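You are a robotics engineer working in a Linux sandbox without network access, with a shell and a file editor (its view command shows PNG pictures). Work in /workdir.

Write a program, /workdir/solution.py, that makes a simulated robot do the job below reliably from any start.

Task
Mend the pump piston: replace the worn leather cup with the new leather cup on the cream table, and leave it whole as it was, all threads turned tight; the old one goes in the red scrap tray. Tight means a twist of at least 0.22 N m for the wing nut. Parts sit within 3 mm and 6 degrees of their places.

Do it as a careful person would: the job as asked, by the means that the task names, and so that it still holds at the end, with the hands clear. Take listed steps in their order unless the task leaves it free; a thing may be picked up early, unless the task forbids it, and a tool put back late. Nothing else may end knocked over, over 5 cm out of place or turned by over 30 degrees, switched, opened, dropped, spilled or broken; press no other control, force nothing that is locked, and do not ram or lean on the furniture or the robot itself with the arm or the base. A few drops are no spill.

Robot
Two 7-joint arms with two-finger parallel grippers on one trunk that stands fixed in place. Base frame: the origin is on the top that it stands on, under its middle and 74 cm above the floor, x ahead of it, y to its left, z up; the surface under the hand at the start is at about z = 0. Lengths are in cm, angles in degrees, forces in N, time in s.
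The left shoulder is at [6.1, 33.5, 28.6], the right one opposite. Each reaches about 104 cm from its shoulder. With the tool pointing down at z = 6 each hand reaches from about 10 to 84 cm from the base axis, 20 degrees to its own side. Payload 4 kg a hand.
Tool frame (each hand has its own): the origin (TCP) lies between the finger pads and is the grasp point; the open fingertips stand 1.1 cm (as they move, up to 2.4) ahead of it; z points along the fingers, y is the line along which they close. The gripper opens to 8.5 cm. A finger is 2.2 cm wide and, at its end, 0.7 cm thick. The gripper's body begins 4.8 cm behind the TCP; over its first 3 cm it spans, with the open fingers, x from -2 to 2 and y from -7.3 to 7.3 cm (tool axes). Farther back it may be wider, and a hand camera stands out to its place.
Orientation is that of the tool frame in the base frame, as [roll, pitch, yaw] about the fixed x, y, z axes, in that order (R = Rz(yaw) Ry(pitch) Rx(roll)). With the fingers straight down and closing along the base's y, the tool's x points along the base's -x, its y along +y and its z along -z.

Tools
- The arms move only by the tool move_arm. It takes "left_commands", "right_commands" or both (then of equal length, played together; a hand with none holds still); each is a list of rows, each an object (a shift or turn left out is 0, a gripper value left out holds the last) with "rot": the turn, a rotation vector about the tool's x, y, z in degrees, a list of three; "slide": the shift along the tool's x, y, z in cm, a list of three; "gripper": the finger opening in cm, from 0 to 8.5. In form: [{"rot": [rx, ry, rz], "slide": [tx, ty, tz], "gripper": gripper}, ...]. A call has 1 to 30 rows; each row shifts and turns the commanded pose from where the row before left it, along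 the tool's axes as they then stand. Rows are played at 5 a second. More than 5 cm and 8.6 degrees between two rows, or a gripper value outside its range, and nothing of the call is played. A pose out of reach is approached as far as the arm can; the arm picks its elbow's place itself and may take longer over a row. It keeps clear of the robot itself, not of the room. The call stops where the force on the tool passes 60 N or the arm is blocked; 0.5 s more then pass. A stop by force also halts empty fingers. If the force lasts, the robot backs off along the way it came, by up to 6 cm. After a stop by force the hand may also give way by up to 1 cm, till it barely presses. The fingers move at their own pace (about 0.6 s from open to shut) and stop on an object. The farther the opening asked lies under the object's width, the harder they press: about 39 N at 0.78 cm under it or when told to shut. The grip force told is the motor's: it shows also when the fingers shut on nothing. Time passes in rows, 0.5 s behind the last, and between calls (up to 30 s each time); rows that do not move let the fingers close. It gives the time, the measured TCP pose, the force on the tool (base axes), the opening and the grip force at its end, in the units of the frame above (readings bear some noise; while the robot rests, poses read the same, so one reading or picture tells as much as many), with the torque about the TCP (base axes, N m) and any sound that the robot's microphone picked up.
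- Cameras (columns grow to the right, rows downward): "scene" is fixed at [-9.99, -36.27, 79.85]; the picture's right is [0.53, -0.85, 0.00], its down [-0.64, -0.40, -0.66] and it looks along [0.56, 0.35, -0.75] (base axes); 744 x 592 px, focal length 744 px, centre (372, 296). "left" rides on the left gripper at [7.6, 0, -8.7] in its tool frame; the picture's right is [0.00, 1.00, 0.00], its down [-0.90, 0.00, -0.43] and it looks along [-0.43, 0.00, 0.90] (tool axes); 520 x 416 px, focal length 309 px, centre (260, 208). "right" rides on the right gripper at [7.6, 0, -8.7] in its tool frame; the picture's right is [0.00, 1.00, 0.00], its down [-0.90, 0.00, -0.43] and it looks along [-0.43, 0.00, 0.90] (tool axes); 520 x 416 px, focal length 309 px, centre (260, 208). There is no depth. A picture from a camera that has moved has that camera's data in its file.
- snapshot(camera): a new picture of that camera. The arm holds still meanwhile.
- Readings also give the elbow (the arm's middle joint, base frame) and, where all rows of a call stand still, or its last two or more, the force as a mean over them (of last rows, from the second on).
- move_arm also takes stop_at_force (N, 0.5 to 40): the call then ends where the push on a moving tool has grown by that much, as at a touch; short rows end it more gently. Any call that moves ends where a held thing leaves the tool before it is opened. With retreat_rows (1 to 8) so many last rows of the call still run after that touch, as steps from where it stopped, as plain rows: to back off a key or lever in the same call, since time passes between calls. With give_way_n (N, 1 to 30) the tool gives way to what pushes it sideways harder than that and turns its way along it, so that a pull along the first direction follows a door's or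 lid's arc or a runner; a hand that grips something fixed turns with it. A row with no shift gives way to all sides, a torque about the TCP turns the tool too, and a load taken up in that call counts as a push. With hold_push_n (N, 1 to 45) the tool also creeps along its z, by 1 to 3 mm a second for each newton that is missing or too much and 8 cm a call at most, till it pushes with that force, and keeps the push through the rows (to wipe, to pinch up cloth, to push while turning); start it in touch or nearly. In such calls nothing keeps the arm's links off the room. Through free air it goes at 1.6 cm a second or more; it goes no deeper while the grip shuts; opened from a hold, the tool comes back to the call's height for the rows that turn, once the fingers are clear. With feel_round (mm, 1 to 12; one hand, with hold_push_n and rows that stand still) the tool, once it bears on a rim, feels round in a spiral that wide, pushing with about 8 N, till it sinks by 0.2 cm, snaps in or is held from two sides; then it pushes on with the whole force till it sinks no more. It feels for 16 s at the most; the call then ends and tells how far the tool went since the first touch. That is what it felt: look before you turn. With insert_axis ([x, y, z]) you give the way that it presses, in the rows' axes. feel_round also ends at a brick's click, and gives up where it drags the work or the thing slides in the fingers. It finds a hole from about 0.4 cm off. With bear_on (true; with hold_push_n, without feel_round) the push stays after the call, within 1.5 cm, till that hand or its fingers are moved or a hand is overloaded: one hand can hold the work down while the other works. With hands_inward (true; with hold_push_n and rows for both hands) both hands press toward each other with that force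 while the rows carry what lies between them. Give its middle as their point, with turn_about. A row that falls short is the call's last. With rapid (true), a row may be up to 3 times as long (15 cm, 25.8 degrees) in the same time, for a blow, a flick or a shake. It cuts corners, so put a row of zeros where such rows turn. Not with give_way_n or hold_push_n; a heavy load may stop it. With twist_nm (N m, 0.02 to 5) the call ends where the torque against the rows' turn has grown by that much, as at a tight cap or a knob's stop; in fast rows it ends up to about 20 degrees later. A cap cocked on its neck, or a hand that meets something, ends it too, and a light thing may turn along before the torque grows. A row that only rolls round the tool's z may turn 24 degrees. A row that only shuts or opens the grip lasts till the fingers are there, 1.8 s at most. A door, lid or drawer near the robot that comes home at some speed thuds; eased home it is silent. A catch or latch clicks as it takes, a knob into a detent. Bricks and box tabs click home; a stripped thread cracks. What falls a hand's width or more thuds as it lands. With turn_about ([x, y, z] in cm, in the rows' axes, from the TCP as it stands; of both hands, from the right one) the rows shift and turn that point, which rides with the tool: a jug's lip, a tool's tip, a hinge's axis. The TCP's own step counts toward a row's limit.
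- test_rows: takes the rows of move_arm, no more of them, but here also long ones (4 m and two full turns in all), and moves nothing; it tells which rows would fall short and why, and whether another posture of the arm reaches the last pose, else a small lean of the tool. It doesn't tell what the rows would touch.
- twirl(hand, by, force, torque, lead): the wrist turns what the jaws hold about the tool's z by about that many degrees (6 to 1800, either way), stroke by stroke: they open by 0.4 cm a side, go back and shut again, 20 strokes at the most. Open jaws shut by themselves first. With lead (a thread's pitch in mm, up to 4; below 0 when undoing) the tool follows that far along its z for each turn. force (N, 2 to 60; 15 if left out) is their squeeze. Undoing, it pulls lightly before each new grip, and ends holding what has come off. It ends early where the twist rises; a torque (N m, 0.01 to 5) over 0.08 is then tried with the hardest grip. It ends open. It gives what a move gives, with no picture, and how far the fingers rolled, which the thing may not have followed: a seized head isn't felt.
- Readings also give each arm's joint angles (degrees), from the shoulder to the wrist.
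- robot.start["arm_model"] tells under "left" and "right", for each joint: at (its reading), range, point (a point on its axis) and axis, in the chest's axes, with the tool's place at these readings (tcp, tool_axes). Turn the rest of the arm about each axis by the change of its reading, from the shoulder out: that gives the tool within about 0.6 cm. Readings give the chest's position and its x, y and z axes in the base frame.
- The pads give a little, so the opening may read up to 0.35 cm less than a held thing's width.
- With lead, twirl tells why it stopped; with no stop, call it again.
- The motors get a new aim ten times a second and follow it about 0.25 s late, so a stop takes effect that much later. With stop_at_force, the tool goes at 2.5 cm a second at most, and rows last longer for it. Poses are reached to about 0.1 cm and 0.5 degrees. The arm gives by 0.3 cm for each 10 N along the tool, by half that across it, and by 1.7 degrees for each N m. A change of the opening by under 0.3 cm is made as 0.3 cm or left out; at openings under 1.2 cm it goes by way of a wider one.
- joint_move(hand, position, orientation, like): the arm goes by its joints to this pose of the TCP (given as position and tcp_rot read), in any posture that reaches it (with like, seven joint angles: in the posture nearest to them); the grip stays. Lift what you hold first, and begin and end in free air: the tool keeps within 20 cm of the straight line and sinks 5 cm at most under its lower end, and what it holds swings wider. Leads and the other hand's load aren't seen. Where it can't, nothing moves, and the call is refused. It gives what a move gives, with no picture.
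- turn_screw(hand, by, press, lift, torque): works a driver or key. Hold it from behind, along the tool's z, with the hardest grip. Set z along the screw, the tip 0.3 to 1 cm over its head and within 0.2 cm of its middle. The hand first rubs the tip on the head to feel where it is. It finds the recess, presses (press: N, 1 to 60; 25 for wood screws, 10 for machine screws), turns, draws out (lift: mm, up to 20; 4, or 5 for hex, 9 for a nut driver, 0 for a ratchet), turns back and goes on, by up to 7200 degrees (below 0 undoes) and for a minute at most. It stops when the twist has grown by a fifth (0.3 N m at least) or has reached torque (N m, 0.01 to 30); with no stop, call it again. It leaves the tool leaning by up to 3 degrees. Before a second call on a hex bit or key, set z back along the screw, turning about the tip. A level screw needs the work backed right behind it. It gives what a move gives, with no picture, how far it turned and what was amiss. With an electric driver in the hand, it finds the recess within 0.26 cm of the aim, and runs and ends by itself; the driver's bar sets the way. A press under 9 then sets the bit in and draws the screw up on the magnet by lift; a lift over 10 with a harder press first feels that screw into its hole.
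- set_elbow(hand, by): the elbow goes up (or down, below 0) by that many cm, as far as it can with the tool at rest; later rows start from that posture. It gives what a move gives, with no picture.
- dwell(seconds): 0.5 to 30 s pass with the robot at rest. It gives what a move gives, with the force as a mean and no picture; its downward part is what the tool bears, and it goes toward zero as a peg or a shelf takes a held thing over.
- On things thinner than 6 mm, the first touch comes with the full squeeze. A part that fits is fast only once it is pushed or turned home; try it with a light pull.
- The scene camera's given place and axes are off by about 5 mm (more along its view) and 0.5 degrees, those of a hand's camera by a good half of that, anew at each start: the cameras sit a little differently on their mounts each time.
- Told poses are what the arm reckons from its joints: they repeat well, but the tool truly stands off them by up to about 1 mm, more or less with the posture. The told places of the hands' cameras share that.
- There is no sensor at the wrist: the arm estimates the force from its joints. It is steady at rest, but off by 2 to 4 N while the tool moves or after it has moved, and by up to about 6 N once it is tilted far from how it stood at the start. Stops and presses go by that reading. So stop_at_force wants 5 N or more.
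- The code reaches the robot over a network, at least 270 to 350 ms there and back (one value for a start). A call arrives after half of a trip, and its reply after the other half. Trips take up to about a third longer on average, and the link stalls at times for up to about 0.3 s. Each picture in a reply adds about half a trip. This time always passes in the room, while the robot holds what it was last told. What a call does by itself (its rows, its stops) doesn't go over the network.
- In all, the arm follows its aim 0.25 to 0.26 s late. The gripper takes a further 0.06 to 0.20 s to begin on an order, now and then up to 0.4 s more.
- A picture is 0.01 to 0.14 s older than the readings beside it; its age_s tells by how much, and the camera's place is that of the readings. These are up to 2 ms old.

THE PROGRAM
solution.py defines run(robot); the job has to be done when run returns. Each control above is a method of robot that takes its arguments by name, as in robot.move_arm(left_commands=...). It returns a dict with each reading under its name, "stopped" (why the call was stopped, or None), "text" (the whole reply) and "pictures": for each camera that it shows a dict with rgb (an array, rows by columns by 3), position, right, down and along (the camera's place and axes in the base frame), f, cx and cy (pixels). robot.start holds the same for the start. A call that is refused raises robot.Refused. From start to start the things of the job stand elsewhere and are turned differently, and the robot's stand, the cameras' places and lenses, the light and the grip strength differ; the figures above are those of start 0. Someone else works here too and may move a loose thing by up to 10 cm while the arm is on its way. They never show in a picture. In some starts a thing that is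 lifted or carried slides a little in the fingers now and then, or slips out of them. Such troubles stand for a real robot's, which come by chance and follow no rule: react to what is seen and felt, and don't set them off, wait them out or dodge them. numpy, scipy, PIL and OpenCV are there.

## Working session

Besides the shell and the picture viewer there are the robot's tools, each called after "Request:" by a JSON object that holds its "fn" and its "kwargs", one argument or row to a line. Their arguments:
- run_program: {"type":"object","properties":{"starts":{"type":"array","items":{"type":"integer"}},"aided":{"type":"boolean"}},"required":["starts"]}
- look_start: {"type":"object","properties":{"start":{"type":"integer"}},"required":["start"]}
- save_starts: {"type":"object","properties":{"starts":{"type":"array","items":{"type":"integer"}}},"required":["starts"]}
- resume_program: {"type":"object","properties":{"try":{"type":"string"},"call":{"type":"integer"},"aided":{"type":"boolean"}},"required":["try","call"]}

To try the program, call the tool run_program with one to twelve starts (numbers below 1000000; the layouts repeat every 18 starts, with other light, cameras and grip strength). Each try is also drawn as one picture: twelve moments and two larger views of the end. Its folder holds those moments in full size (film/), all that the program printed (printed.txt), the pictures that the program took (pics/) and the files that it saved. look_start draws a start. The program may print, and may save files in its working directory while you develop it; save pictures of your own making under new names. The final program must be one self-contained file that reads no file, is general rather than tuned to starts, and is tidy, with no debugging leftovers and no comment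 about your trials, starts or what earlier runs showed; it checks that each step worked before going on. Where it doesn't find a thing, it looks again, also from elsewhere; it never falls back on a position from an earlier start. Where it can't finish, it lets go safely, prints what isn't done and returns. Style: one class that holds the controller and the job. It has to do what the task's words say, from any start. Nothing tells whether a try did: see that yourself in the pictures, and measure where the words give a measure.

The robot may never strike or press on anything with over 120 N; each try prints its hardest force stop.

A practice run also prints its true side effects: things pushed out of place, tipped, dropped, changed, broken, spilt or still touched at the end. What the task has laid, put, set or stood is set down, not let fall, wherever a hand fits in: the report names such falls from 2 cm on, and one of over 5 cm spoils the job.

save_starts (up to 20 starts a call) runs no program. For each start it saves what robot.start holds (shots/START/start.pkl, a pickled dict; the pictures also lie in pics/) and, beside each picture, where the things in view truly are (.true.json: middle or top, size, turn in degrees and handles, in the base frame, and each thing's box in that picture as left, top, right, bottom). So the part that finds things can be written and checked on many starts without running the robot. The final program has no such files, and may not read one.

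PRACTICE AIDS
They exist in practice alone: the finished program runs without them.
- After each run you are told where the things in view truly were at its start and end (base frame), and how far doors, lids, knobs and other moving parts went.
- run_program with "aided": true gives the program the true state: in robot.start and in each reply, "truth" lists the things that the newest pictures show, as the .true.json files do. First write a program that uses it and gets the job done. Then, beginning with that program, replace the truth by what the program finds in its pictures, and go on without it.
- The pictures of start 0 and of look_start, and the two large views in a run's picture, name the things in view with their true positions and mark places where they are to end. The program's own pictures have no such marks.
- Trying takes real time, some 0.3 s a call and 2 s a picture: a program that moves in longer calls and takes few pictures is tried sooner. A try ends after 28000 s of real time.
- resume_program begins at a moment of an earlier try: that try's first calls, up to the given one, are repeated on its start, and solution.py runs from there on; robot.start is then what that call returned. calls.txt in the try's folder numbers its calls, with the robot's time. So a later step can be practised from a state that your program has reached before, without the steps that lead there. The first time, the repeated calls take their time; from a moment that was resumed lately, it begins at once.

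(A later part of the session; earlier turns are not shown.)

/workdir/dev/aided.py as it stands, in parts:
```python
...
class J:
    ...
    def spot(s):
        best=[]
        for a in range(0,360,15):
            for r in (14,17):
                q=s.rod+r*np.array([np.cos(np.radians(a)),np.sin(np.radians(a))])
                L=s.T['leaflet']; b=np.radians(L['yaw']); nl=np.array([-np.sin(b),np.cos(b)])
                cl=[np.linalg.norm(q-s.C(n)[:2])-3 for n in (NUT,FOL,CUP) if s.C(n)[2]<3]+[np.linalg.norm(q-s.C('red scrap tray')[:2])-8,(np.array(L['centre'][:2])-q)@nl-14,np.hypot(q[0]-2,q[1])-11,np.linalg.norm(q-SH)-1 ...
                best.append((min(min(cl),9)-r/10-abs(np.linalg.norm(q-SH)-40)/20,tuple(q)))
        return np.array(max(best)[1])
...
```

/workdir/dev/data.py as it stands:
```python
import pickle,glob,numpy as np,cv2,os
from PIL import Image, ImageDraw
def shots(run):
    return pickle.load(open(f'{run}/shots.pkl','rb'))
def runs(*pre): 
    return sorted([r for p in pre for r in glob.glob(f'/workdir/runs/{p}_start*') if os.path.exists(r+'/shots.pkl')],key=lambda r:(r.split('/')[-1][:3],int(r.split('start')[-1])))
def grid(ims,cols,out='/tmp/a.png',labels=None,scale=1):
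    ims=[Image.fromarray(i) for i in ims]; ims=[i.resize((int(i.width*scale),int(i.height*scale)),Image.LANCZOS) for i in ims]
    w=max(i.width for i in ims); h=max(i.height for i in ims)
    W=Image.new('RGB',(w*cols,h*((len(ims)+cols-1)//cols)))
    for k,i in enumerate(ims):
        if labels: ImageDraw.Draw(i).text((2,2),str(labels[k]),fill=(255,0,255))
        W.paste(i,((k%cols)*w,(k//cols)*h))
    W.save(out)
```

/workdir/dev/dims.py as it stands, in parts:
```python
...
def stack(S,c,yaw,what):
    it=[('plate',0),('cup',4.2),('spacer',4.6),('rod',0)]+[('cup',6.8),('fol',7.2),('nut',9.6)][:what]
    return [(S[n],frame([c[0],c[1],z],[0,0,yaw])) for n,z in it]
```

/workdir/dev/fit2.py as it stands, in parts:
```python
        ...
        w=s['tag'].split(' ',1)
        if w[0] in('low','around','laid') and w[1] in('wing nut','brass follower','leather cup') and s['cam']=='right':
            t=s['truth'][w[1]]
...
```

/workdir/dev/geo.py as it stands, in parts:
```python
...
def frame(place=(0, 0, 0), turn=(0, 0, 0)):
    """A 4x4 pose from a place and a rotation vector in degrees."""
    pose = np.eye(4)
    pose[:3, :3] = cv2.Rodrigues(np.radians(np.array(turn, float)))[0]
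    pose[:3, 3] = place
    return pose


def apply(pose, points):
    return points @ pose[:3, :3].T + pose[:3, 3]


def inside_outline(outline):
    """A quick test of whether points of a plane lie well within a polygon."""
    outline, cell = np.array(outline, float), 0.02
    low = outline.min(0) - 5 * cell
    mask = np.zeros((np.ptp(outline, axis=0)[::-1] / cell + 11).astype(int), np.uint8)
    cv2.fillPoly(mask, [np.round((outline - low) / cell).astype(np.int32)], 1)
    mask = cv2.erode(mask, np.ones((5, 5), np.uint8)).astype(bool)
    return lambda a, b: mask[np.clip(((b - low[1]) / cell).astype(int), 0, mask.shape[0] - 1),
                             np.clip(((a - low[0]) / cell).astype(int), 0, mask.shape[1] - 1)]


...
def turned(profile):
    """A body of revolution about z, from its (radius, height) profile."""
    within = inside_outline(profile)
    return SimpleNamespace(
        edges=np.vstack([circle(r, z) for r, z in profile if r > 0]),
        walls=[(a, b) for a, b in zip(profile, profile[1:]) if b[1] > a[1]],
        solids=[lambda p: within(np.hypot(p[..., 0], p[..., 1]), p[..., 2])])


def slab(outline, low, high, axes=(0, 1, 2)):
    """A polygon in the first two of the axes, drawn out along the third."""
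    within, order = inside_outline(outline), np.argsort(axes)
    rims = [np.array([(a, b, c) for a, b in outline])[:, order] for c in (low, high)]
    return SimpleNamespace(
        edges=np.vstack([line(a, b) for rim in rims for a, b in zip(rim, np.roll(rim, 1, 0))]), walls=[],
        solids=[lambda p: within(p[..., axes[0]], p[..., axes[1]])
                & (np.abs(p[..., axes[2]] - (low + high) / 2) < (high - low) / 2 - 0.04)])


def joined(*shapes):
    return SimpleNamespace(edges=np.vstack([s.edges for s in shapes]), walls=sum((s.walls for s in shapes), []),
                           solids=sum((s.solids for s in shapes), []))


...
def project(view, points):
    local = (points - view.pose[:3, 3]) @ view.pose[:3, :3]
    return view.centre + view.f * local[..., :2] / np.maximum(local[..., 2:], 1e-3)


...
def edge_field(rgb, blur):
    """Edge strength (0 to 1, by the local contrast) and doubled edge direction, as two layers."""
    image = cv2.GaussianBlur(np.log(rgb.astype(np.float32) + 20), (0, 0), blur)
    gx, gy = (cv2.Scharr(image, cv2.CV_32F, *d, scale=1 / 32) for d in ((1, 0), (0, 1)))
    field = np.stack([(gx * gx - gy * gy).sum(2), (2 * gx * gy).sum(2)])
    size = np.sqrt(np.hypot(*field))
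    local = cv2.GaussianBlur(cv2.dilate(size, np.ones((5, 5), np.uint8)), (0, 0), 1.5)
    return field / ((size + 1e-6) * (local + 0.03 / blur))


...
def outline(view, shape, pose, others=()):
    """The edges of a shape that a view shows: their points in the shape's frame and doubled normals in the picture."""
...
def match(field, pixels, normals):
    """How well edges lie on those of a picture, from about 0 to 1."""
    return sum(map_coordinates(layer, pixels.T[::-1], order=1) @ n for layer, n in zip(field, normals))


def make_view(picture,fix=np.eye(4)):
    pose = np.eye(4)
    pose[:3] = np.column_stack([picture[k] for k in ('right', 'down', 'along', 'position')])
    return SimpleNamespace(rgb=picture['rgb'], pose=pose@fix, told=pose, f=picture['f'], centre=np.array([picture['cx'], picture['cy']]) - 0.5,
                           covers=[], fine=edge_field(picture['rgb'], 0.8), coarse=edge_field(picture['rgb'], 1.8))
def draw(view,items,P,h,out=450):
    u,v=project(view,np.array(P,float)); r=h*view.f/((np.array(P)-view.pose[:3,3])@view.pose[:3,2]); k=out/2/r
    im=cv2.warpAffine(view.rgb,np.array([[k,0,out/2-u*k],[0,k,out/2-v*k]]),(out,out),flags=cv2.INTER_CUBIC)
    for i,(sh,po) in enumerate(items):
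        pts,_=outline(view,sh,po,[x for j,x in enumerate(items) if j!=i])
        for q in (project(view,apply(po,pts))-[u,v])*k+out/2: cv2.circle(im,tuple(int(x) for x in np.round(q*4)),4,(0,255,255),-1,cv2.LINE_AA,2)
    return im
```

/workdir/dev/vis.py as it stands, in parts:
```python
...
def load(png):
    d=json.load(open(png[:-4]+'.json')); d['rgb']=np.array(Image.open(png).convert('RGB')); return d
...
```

View /tmp/a.png

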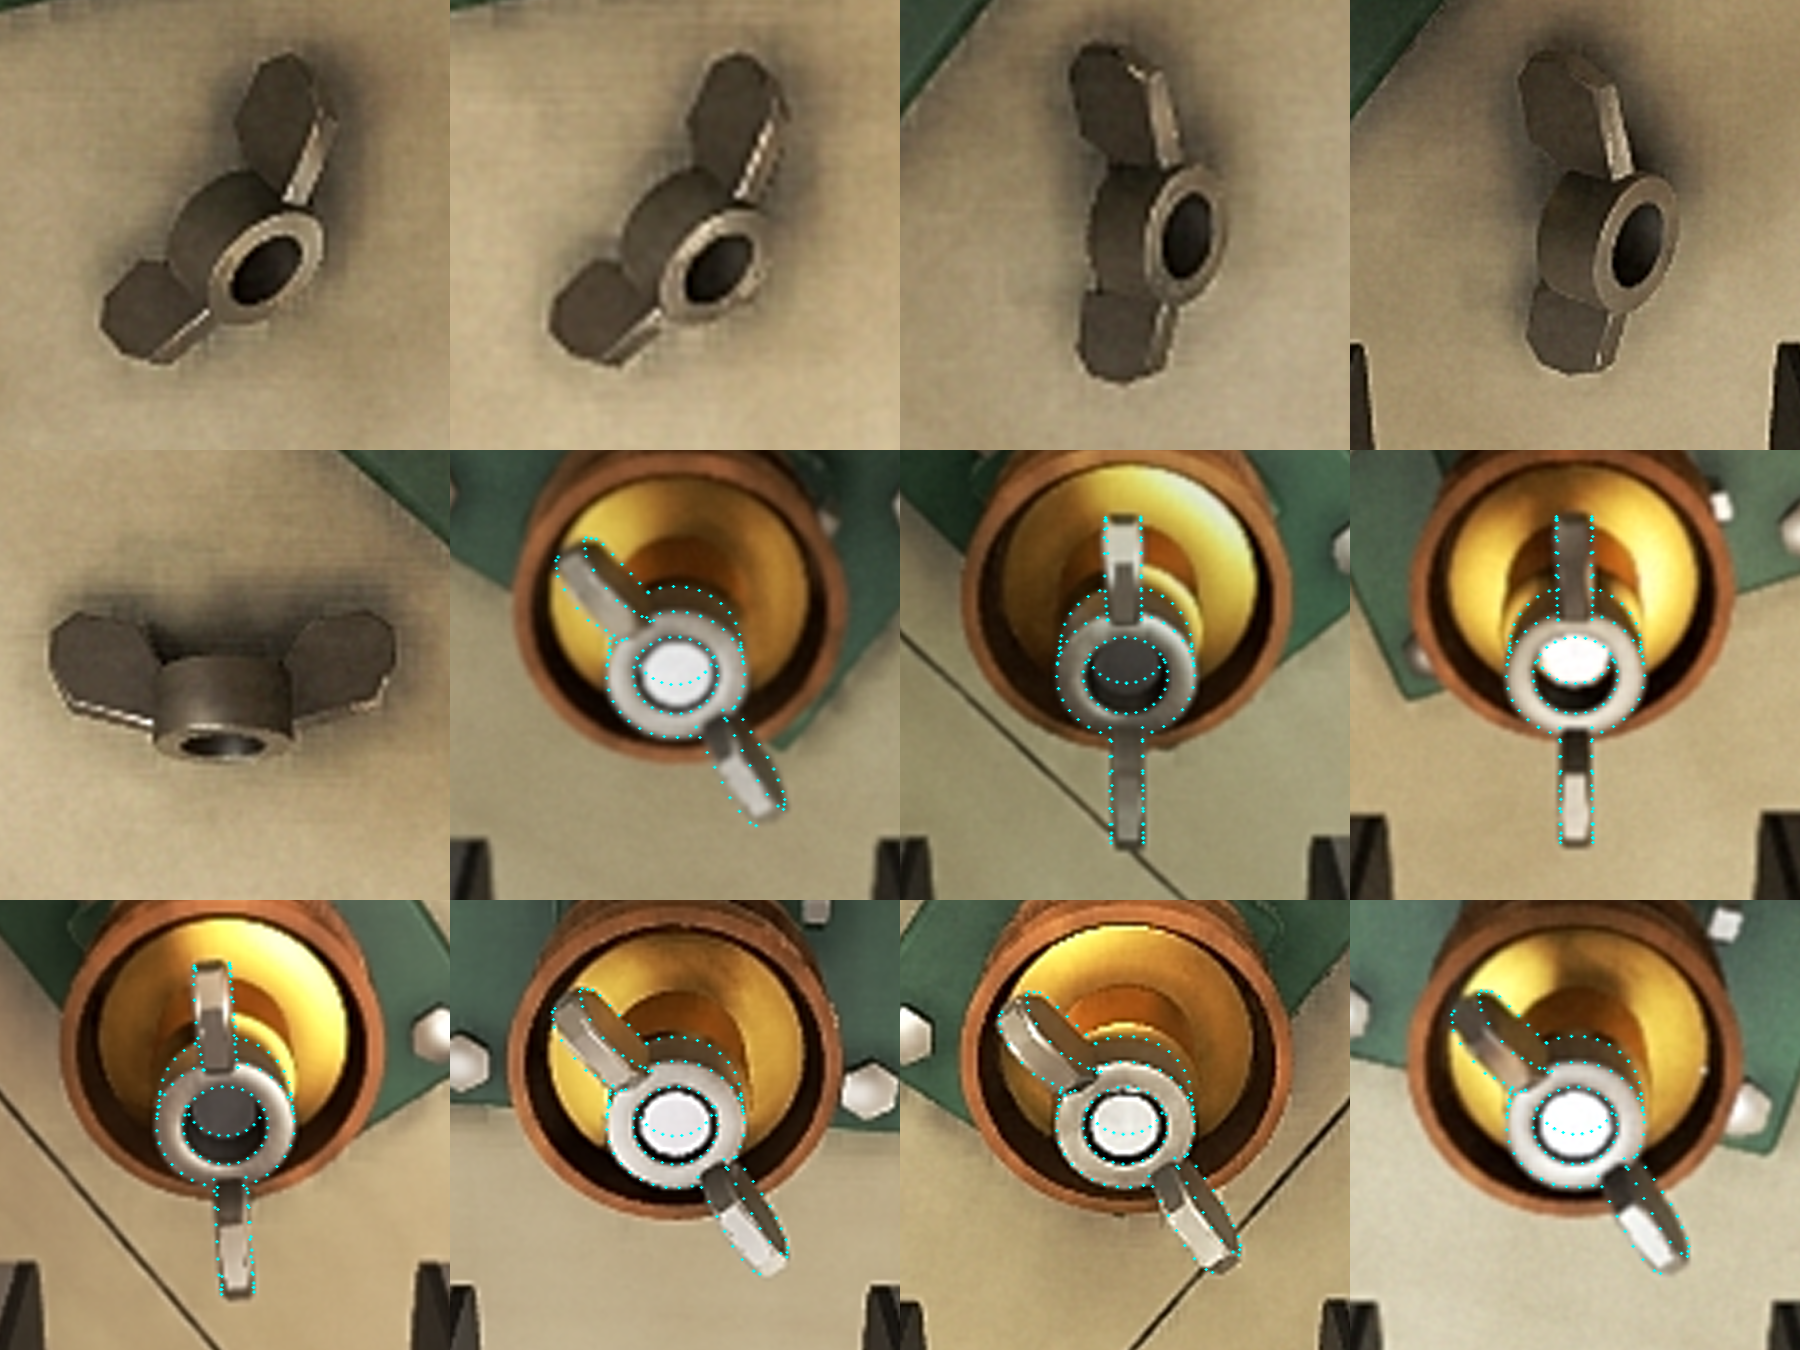

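```bash
cd /workdir && cat > /tmp/g.py <<'E'
import sys; sys.path.insert(0,'dev')
from data import *; from dims import *
cal=pickle.load(open('dev/cal.pkl','rb'))
W=np.array([(0.95,.2),(2.3,.65),(2.6,1.4),(2.3,2.0),(1.6,2.05),(.95,1.2)])
def nut(W): return joined(turned([(.64,0),(1.04,0),(1.04,1.07),(.64,1.07)]),*[slab([(s*x,z) for x,z in W],-.25,.25,(0,2,1)) for s in(1,-1)])
r='runs/012_start6'; x=cal[r[-7:]]; V=[]
for s in shots(r):
    t=s['truth']['wing nut']
    if t['tilt']>50 and s['cam']=='right': V.append(make_view(s['pic'],frame(x[:3],x[3:6]))); T=t
def sc(sh,pose,level='fine'):
    s=0
    for v in V:
        p,n=outline(v,sh,pose); s+=match(getattr(v,level),project(v,apply(pose,p)),n)
    return s/len(V)
best=[]
for yaw in (40,220,130,310):
    pose=frame(T['centre'],[0,0,yaw])@frame(turn=[129,0,0])@frame([0,0,-1.05]); best.append((sc(nut(W),pose,'coarse'),yaw,pose))
print([b[:2] for b in best]); pose=max(best,key=lambda b:b[0])[2]
for it in range(4):
    sh=nut(W)
    for level in ('coarse','fine')[it>0:]:
        O=[outline(v,sh,pose) for v in V]
        P=lambda y:pose@frame(y[:3]*.1,y[3:]*3)
        r=minimize(lambda y:-2*sum(match(getattr(v,level),project(v,apply(P(y),p)),n) for v,(p,n) in zip(V,O)),np.zeros(6),method='BFGS',options=dict(eps=.02,gtol=1e-2)); pose=P(r.x)
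    for i in range(6):
        for a in range(2):
            d=np.arange(-3,4)*.04; y=[]
            for e in d:
                w=W.copy(); w[i,a]+=e; y.append(sc(nut(w),pose))
            W[i,a]+=d[np.argmax(y)]
    print(np.round(W,2).tolist(),sc(nut(W),pose),np.degrees(np.arccos(pose[2,2])),apply(pose,nut(W).edges[:,:3])[:,2].min(),apply(pose,np.array([0,0,1.05])))
grid([draw(v,[(nut(W),pose)],T['centre'],3.2,380) for v in V],5)
E
python /tmp/g.py
```

```text
[(np.float64(0.036273833938416836), 40), (np.float64(0.4465339046978823), 220), (np.float64(-0.030473439805353296), 130), (np.float64(-0.031059876855288417), 310)]
[[0.83, 0.24], [2.26, 0.61], [2.72, 1.52], [2.34, 2.04], [1.6, 2.01], [0.83, 1.28]] 0.46900550847124833 129.05965453797273 0.004983827709814648 [ 40.11337084 -14.38771608   0.84677052]
[[0.79, 0.28], [2.26, 0.65], [2.72, 1.48], [2.3, 2.08], [1.64, 2.01], [0.83, 1.32]] 0.47516466771948374 129.56994283689792 0.002167505286646332 [ 40.12625643 -14.39137364   0.85292642]
[[0.79, 0.28], [2.26, 0.65], [2.72, 1.52], [2.3, 2.08], [1.64, 2.01], [0.79, 1.32]] 0.4767097854222463 129.81001788015067 -0.005340204987361652 [ 40.13205819 -14.39503727   0.8520859 ]
[[0.79, 0.28], [2.3, 0.65], [2.72, 1.52], [2.3, 2.08], [1.64, 2.01], [0.79, 1.32]] 0.4769064708951962 129.81001788015067 -0.005340204987361652 [ 40.13205819 -14.39503727   0.8520859 ]
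```

View /tmp/a.png

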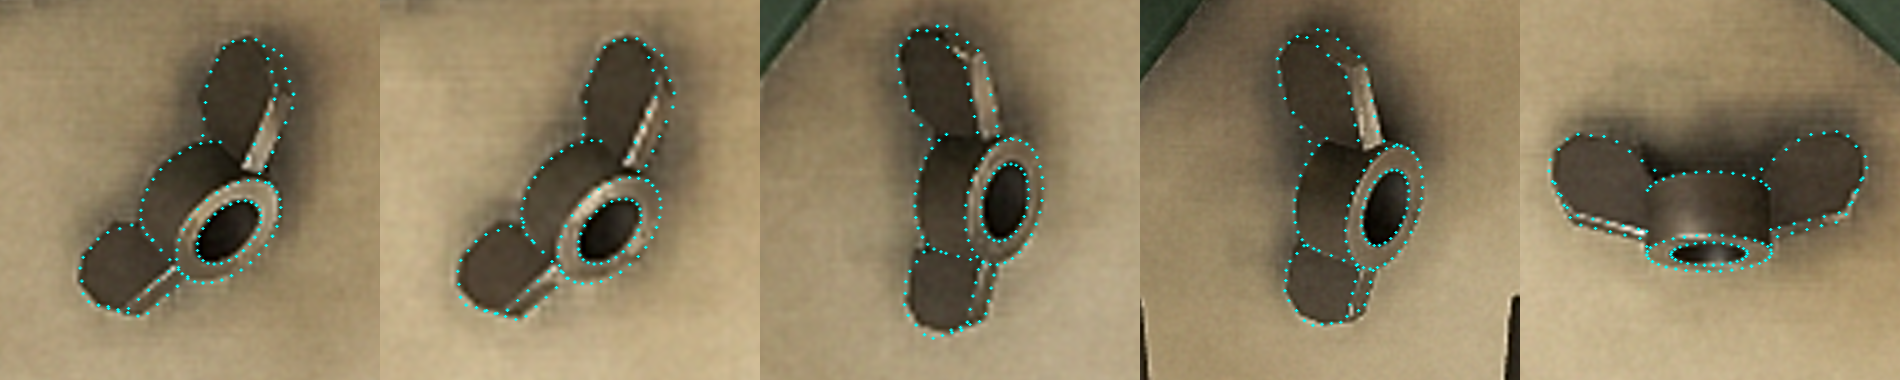

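```bash
cd /workdir && cat > dev/sight.py <<'E'
"""Mend the pump piston: swap its worn leather cup for the new one.

The right hand does the work. Things are found by their colour and then placed exactly by laying the edges of
their shapes on the edges in the pictures. Lengths are in cm, angles in degrees, poses are 4x4 matrices.
"""
from itertools import product
from types import SimpleNamespace

import cv2
import numpy as np
from numpy.linalg import inv, norm
from scipy.ndimage import distance_transform_edt, gaussian_filter, map_coordinates, maximum_filter
from scipy.optimize import minimize
from scipy.spatial.transform import Rotation


# Geometry

def wrap(angle, period=360.0):
    return (angle + period / 2) % period - period / 2


def unit(vector):
    return vector / (norm(vector, axis=-1, keepdims=True) + 1e-12)


def frame(place=(0, 0, 0), turn=(0, 0, 0)):
    """A pose from a place and a rotation vector."""
    pose = np.eye(4)
    pose[:3, :3] = cv2.Rodrigues(np.radians(np.array(turn, float)))[0]
    pose[:3, 3] = place
    return pose


def apply(pose, points):
    return np.asarray(points) @ pose[:3, :3].T + pose[:3, 3]


def about(pivot, move):
    """A move that is given in the pivot's frame, as a move in the base frame."""
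    return pivot @ move @ inv(pivot)


def tilt_of(pose):
    return np.degrees(np.arccos(np.clip(pose[2, 2], -1, 1)))


def yaw_of(pose):
    return np.degrees(np.arctan2(-pose[0, 1], pose[1, 1]))


# Shapes: their edges (points with directions), their round walls and tests for what lies within them

def within(polygon):
    """A quick test of whether points of a plane lie well within a polygon."""
    polygon, cell = np.array(polygon, float), 0.02
    low = polygon.min(0) - 5 * cell
    mask = np.zeros((np.ptp(polygon, axis=0)[::-1] / cell + 11).astype(int), np.uint8)
    cv2.fillPoly(mask, [np.round((polygon - low) / cell).astype(np.int32)], 1)
    mask = cv2.erode(mask, np.ones((5, 5), np.uint8)).astype(bool)
    return lambda a, b: mask[np.clip(((b - low[1]) / cell).astype(int), 0, mask.shape[0] - 1),
                             np.clip(((a - low[0]) / cell).astype(int), 0, mask.shape[1] - 1)]


def line(start, end):
    way = np.subtract(end, start)
    count = max(1, round(norm(way) / 0.25))
    return np.hstack([start + np.outer((np.arange(count) + 0.5) / count, way), np.tile(unit(way), (count, 1))])


def circle(radius, z):
    angle = np.linspace(0, 2 * np.pi, int(16 + 16 * radius), endpoint=False)
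    c, s = np.cos(angle), np.sin(angle)
    return np.stack([radius * c, radius * s, 0 * c + z, -s, c, 0 * c], 1)


def box(x, y):
    return np.array([(-x, -y), (x, -y), (x, y), (-x, y)]) / 2


def turned(profile):
    """A body of revolution about z, from its (radius, height) profile."""
    inside = within(profile)
    return SimpleNamespace(edges=np.vstack([circle(r, z) for r, z in profile if r > 0]),
                           walls=[(a, b) for a, b in zip(profile, profile[1:]) if b[1] > a[1]],
                           solids=[lambda p: inside(np.hypot(p[..., 0], p[..., 1]), p[..., 2])])


def slab(polygon, low, high, axes=(0, 1, 2)):
    """A polygon in the first two of the axes, drawn out along the third."""
    inside = within(polygon)
    rims = [np.array([(a, b, c) for a, b in polygon])[:, np.argsort(axes)] for c in (low, high)]
    return SimpleNamespace(edges=np.vstack([line(a, b) for rim in rims for a, b in zip(rim, np.roll(rim, 1, 0))]),
                           walls=[],
                           solids=[lambda p: inside(p[..., axes[0]], p[..., axes[1]])
                                   & (p[..., axes[2]] > low + 0.04) & (p[..., axes[2]] < high - 0.04)])


def raised(shape, z):
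    return SimpleNamespace(edges=shape.edges + (0, 0, z, 0, 0, 0),
                           walls=[np.add(wall, (0, z)) for wall in shape.walls],
                           solids=[lambda p, solid=solid: solid(p - (0, 0, z)) for solid in shape.solids])


def joined(*shapes):
    return SimpleNamespace(edges=np.vstack([shape.edges for shape in shapes]),
                           walls=[wall for shape in shapes for wall in shape.walls],
                           solids=[solid for shape in shapes for solid in shape.solids])


CUP_SHAPE = turned([(0.67, 0), (2.67, 0), (2.8, 1.6), (2.5, 1.6), (2.4, 0.38), (0.67, 0.38)])
FOLLOWER_SHAPE = turned([(0.65, 0), (2.19, 0), (2.19, 0.35), (1.19, 0.35), (1.19, 2.38), (0.65, 2.38)])
HUB = turned([(0.64, 0), (1.04, 0), (1.04, 1.07), (0.64, 1.07)])
WING = np.array([(0.85, 0.28), (2.28, 0.65), (2.65, 1.5), (2.3, 2.08), (1.64, 2.02), (0.85, 1.32)])
NUT_SHAPE = joined(HUB, *(slab(WING * (side, 1), -0.25, 0.25, (0, 2, 1)) for side in (1, -1)))
HEXAGON = 0.7 * np.array([(np.sin(a), np.cos(a)) for a in np.arange(6) * np.pi / 3])
PLATE_TOP, ROD_TOP, TRAY_FLOOR = 1.0, 10.6, 0.4
BARE_PISTON = joined(slab(box(11.65, 8.05), 0, PLATE_TOP),
                     *(slab(HEXAGON + bolt, PLATE_TOP, 1.12) for bolt in box(9.48, 5.85)),
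                     raised(CUP_SHAPE, 4.2), turned([(0, 4.6), (2.24, 4.6), (2.24, 6.8), (0, 6.8)]),
                     turned([(0, 6.8), (0.52, 6.8), (0.52, ROD_TOP), (0, ROD_TOP)]))
WHOLE_PISTON = joined(BARE_PISTON, raised(CUP_SHAPE, 6.8), raised(FOLLOWER_SHAPE, 7.2), raised(HUB, 9.6))
TRAY_SHAPE = joined(slab(box(14, 11), 2.35, 2.4), slab(box(13.4, 10.4), 0, 0.05))


# The things of the job. colour tests red and blue against green, and the lightness, all relative to the table.
# rests are the ways a thing can lie, as (tilt, spin about its own axis); it looks the same after each period.
# The jaws come at it open by wide, shut to squeeze and then read width; tips is their height over its foot.

def thing(name, shape, colour, radius, height, period=0, rests=((0, 0),), **handling):
    return SimpleNamespace(name=name, shape=shape, colour=colour, radius=radius, period=period, rests=rests,
                           height=height, middle=np.array([0, 0, height / 2]), **handling)


CUP = dict(radius=2.8, height=1.6, rests=((0, 0), (180, 0)), seat=6.8, wide=7.6, squeeze=4.8, width=5.2, tips=0.16)
PISTON = thing('piston', WHOLE_PISTON, lambda red, blue, light: (red < -0.14) & (light < -0.3), 5.5, 2.0, 180)
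TRAY = thing('scrap tray', TRAY_SHAPE, lambda red, blue, light: (red > 0.6) & (blue > -0.15), 7.0, 2.4, 180)
NEW_CUP = thing('new cup', CUP_SHAPE, lambda red, blue, light: (red > 0.2) & (red < 0.75) & (blue < -0.05), **CUP)
WORN_CUP = thing('worn cup', CUP_SHAPE, lambda red, blue, light: (abs(red) < 0.22) & (light < -0.75), **CUP)
FOLLOWER = thing('follower', FOLLOWER_SHAPE, lambda red, blue, light: blue < -0.28, 2.2, 2.38,
                 rests=((0, 0), (116, 0), (180, 0)), seat=7.2, wide=5.0, squeeze=0.0, width=2.37, tips=1.37)
NUT = thing('wing nut', NUT_SHAPE, lambda red, blue, light: (abs(red) < 0.14) & (blue > 0.05 + light / 6), 2.65, 2.1,
            180, rests=((0, 0), (129, 0), (90, 22), (90, -22)), seat=9.6, wide=4.5, squeeze=0.0, width=2.05, tips=0.24)


def resting(item, rest, yaw, place):
    """The pose of a thing that lies in the given way, with its middle over a place on a level surface."""
    pose = frame(turn=(0, 0, yaw)) @ frame(turn=(rest[0], 0, 0)) @ frame(turn=(0, 0, rest[1]))
    pose[:2, 3] = place[:2] - apply(pose, item.middle)[:2]
    pose[2, 3] = place[2] - apply(pose, item.shape.edges[:, :3])[:, 2].min()
    return pose


# Pictures

CELL = 0.5
GRID = np.stack(np.meshgrid(np.arange(-10, 90, CELL), np.arange(-75, 55, CELL), indexing='ij'), -1)
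RAY_STEPS = 0.1 * 1.13 ** np.arange(42)
FIT_STEPS = np.array([0.1, 0.1, 0.1, 2, 2, 2, 0.06, 0.06, 0.06, 0.1, 0.1, 0.1])


def fingertips(gap):
    """How far the fingertips stand ahead of the TCP."""
    return np.interp(gap, (0, 2.1, 4, 5.6, 7, 8.5), (2.4, 2.38, 2.25, 2.0, 1.65, 1.1))


def to_pixels(view, local):
    return view.centre + view.f * local[..., :2] / np.maximum(local[..., 2:], 1e-3)


def project(view, points):
    return to_pixels(view, apply(inv(view.pose), points))


def on_level(view, pixel, z):
    ray = view.pose[:3, :3] @ (*(pixel - view.centre) / view.f, 1)
    return view.pose[:3, 3] + ray * (z - view.pose[2, 3]) / min(ray[2], -1e-3)


def on_grid(view, layer, z):
    """A layer of a picture as a map of the level z, with 0 where the picture does not show it."""
    pixels = project(view, np.dstack([GRID, np.full(GRID.shape[:2], z)])).clip(-9, 9999).astype(np.float32)
    return cv2.remap(layer.astype(np.float32) * view.clear, pixels, None, cv2.INTER_LINEAR)


def edge_field(rgb, blur):
    """Edge strength (0 to 1, by the local contrast) and doubled edge direction, as two layers."""
    image = cv2.GaussianBlur(np.log(rgb.astype(np.float32) + 20), (0, 0), blur)
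    gx, gy = (cv2.Scharr(image, cv2.CV_32F, *order, scale=1 / 32) for order in ((1, 0), (0, 1)))
    field = np.stack([(gx * gx - gy * gy).sum(2), (2 * gx * gy).sum(2)])
    size = np.sqrt(np.hypot(*field))
    local = cv2.GaussianBlur(cv2.dilate(size, np.ones((5, 5), np.uint8)), (0, 0), 1.5)
    return field / ((size + 1e-6) * (local + 0.03 / blur))


def make_view(picture, mount=np.eye(4), tool=None, gap=None):
    """A picture made ready for searching. mount corrects the camera's pose; the tool's fingers are masked out."""
    rgb, pose = picture['rgb'], np.eye(4)
    pose[:3] = np.column_stack([picture[key] for key in ('right', 'down', 'along', 'position')])
    blur = np.clip(0.12 * picture['f'] / pose[2, 3], 1.3, 2.2)
    view = SimpleNamespace(pose=pose @ mount, f=picture['f'], centre=np.array([picture['cx'], picture['cy']]) - 0.5,
                           clear=np.ones(rgb.shape[:2], np.uint8),
                           fine=edge_field(rgb, 0.8), coarse=edge_field(rgb, blur))
    if tool is not None:
        inner, tip = gap / 2, fingertips(gap)
        pad = [(inner, tip), (inner + 0.85, tip), (inner + 1.9, tip - 3.2), (inner, tip - 3.8)]
        links = [(inner, tip - 3.2), (inner + 4, tip - 3.4), (8.5, -4), (8.5, -6), (inner, -6)]
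        for side, (half, corners) in product((1, -1), ((1.15, pad), (1.6, links))):
            points = apply(tool, [(x, side * y, z) for x in (half, -half) for y, z in corners])
            cv2.fillConvexPoly(view.clear, cv2.convexHull(np.round(project(view, points)).astype(np.int32)), 0)
    red, green, blue = cv2.split(cv2.GaussianBlur(np.log(cv2.medianBlur(rgb, 3).astype(np.float32) + 8), (0, 0), 0.8))
    tint = np.stack([red - green, blue - green, (red + green + blue) / 3])
    shown = (on_grid(view, view.clear, 0) > 0.99) & (norm(GRID - (35, -10), axis=2) < 35)
    table = np.array([on_grid(view, layer, 0)[shown] for layer in tint]) if shown.sum() > 50 else tint[:, view.clear > 0]
    table = table[:, table[2] >= np.percentile(table[2], 30)]
    view.tint = tint - np.median(table, axis=1)[:, None, None]
    return view


def hidden(points, eye, bodies):
    """Which of the points one of the (shape, pose) bodies hides from the eye."""
    way = points[:, None] + unit(eye - points)[:, None] * RAY_STEPS[:, None]
    covered = np.zeros(len(points), bool)
    for shape, pose in bodies:
        local = apply(inv(pose), way)
        for solid in shape.solids:
            covered |= solid(local).any(1)
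    return covered


def outline(view, shape, pose, others=()):
    """The edges of a shape that a view shows: points in the shape's frame and weighted doubled normals."""
    eye, edges = view.pose[:3, 3], [shape.edges]
    x, y, z = apply(inv(pose), eye)
    for (r0, z0), (r1, z1) in shape.walls:
        reach = (r0 + (r1 - r0) * (z - z0) / (z1 - z0)) / (np.hypot(x, y) + 1e-6)
        for side in (1, -1) if abs(reach) < 1 else ():
            angle = np.arctan2(y, x) + side * np.arccos(reach)
            edges.append(line(*((r * np.cos(angle), r * np.sin(angle), h) for r, h in ((r0, z0), (r1, z1)))))
    edges = np.vstack(edges)
    edges = edges[~hidden(apply(pose, edges[:, :3]), eye, [(shape, pose)])]
    points = apply(pose, edges[:, :3])
    pixels = project(view, points)
    along = project(view, apply(pose, edges[:, :3] + 0.02 * edges[:, 3:])) - pixels
    shown = (map_coordinates(view.clear, pixels.T[::-1], order=0) > 0) & ~hidden(points, eye, others)
    length = norm(along, axis=1)
    weight = length[shown] / (max(length[shown].sum(), 0.7 * length.sum()) + 1e-9)
    u, v = unit(along[shown]).T
    return edges[shown, :3], np.stack([v * v - u * u, -2 * u * v]) * weight


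def match(field, pixels, normals):
    """How well edges lie on those of a picture: about 0.5 for the right thing, under 0.25 for a wrong one."""
    return sum(map_coordinates(layer, np.moveaxis(pixels[..., ::-1], -1, 0), order=1) @ normal
               for layer, normal in zip(field, normals))


def fit(views, shape, pose, spread, pivot=None, others=(), starts=()):
    """Move a shape till its edges lie on those of the views.

    spread tells how far it may be off, along and about the pivot's axes; six more values free the camera's mount.
    starts are moves to try first. Gives the pose, how well it matches, and the correction of the mount.
    """
    pivot = frame(pose[:3, 3]) if pivot is None else pivot
    spread = np.pad(np.array(spread, float), (0, 12 - len(spread)))
    free = spread > 0

    def arrange(steps):
        move = np.zeros(12)
        move[free] = steps * FIT_STEPS[free]
        return about(pivot, frame(move[:3], move[3:6])) @ pose, frame(move[6:9], move[9:])

    def quality(steps, level):
        placed, mount = arrange(steps)
        return np.mean([match(getattr(view, level), to_pixels(view, apply(inv(view.pose @ mount) @ placed, points)),
                              normals) for view, (points, normals) in zip(views, outlines)])

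    def cost(steps, level):
        return 0.02 * np.sum((steps * FIT_STEPS[free] / spread[free]) ** 2) - 10 * quality(steps, level)

    outlines = [outline(view, shape, pose, others) for view in views]
    steps = min([np.zeros(free.sum()), *(start / FIT_STEPS[free] for start in starts)], key=lambda s: cost(s, 'coarse'))
    for level in ('coarse', 'fine'):
        outlines = [outline(view, shape, arrange(steps)[0], others) for view in views]
        steps = minimize(cost, steps, (level,), 'BFGS', options=dict(eps=0.02, gtol=0.02, maxiter=50)).x
    placed, mount = arrange(steps)
    return placed, quality(steps, 'fine'), mount


def coloured(view, item, pose, others=()):
    """The share of a thing's patch in the picture that has the thing's colour."""
    pixels = project(view, apply(pose, outline(view, item.shape, pose, others)[0]))
    if len(pixels) < 20:
        return 0.0
    patch = cv2.fillConvexPoly(np.zeros_like(view.clear), cv2.convexHull(pixels.astype(np.int32)), 1) & view.clear
    return item.colour(*view.tint[:, patch > 0]).mean() if patch.any() else 0.0


def blobs(view, item, count):
    """Places where the picture has a blob of the thing's colour and size, the clearest first."""
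    mask = on_grid(view, item.colour(*view.tint), item.middle[2])
    size = item.radius / CELL
    response = gaussian_filter(mask, 0.5 * size) - gaussian_filter(mask, 1.2 * size)
    peaks = (response == maximum_filter(response, int(1.5 * size))) & (response > 0.04)
    return GRID[peaks][np.argsort(-response[peaks])][:count]


def identify(view, item, place, rests, others=()):
    """The pose in which a thing that rests near a place fits the picture best, and how well."""
    middle, guesses = np.add(place, item.middle), []
    span = np.linspace(-0.45, 0.45, 15) * item.radius * view.f / norm(middle - view.pose[:3, 3])
    shifts = np.array(list(product(span, span)))
    for rest in rests:
        period = 360 if rest[0] % 180 else item.period
        for yaw in range(0, period or 1, 12):
            pose = resting(item, rest, yaw, place)
            points, normals = outline(view, item.shape, pose, others)
            scores = match(view.coarse, project(view, apply(pose, points)) + shifts[:, None], normals)
            shift = on_level(view, project(view, middle) + shifts[scores.argmax()], middle[2]) - middle
            guesses.append((scores.max(), frame(shift) @ pose, (1, 1, 0, 0, 0, 15 if period else 0)))
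    guesses.sort(key=lambda guess: -guess[0])
    fits = [fit([view], item.shape, pose, spread, others=others)[:2] for _, pose, spread in guesses[:3]]
    return max(fits, key=lambda found: found[1])
E
cat > dev/tv.py <<'E'
import sys; sys.path.insert(0,'/workdir/dev')
from data import *; from sight import *
import time,json
cal=pickle.load(open('/workdir/dev/cal.pkl','rb'))
def tool_of(rd):
    T=np.eye(4); T[:3,:3]=Rotation.from_euler('xyz',rd['right_tcp_rot'],degrees=True).as_matrix(); T[:3,3]=rd['right_position']; return T
def V(s,r=None):
    x=cal[r[-7:]] if r else np.zeros(6)
    v=make_view(s['pic'],frame(x[:3],x[3:6]),tool_of(s['read']),s['read']['right_finger_gap']) if s['cam']=='right' else make_view(s['pic'])
    v.rgb=s['pic']['rgb']; return v
def draw(view,items,P,h,out=450):
    u,v=project(view,np.array(P,float)); r=h*view.f/((np.array(P)-view.pose[:3,3])@view.pose[:3,2]); k=out/2/r
    im=cv2.warpAffine(view.rgb,np.array([[k,0,out/2-u*k],[0,k,out/2-v*k]]),(out,out),flags=cv2.INTER_CUBIC)
    for i,(sh,po) in enumerate(items):
        pts,_=outline(view,sh,po,[x for j,x in enumerate(items) if j!=i])
        for q in (project(view,apply(po,pts))-[u,v])*k+out/2: cv2.circle(im,tuple(int(x) for x in np.round(q*4)),3,(0,255,255),-1,cv2.LINE_AA,2)
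    return im
NAMES={'wing nut':NUT,'brass follower':FOLLOWER,'worn leather cup':WORN_CUP,'leather cup':NEW_CUP,'red scrap tray':TRAY}
def table(red,blue,light): return (abs(red)<.08)&(abs(blue)<.08)&(light>-.45)
def paint(v):
    im=(v.rgb*.45).astype(np.uint8)
    for t,c in ((table,(150,150,120)),(NUT.colour,(80,160,255)),(WORN_CUP.colour,(160,0,200)),(NEW_CUP.colour,(255,128,0)),(FOLLOWER.colour,(255,255,0)),(PISTON.colour,(0,200,0)),(TRAY.colour,(255,0,0))):
        im[t(*v.tint)&(v.clear>0)]=c
    return im
E
cat > /tmp/g.py <<'E'
import sys; sys.path.insert(0,'dev')
from tv import *
ims=[]
for r in runs('012')[::2]:
    for s in shots(r):
        if s['tag'] in('survey','scene','bare','raised wing nut','laid worn leather cup'): ims.append(cv2.resize(paint(V(s,r)),(390,312),interpolation=cv2.INTER_AREA))
grid(ims[:30],5)
E
time python /tmp/g.py
```

```text
real	0m3.071s
user	0m2.808s
sys	0m0.332s
```

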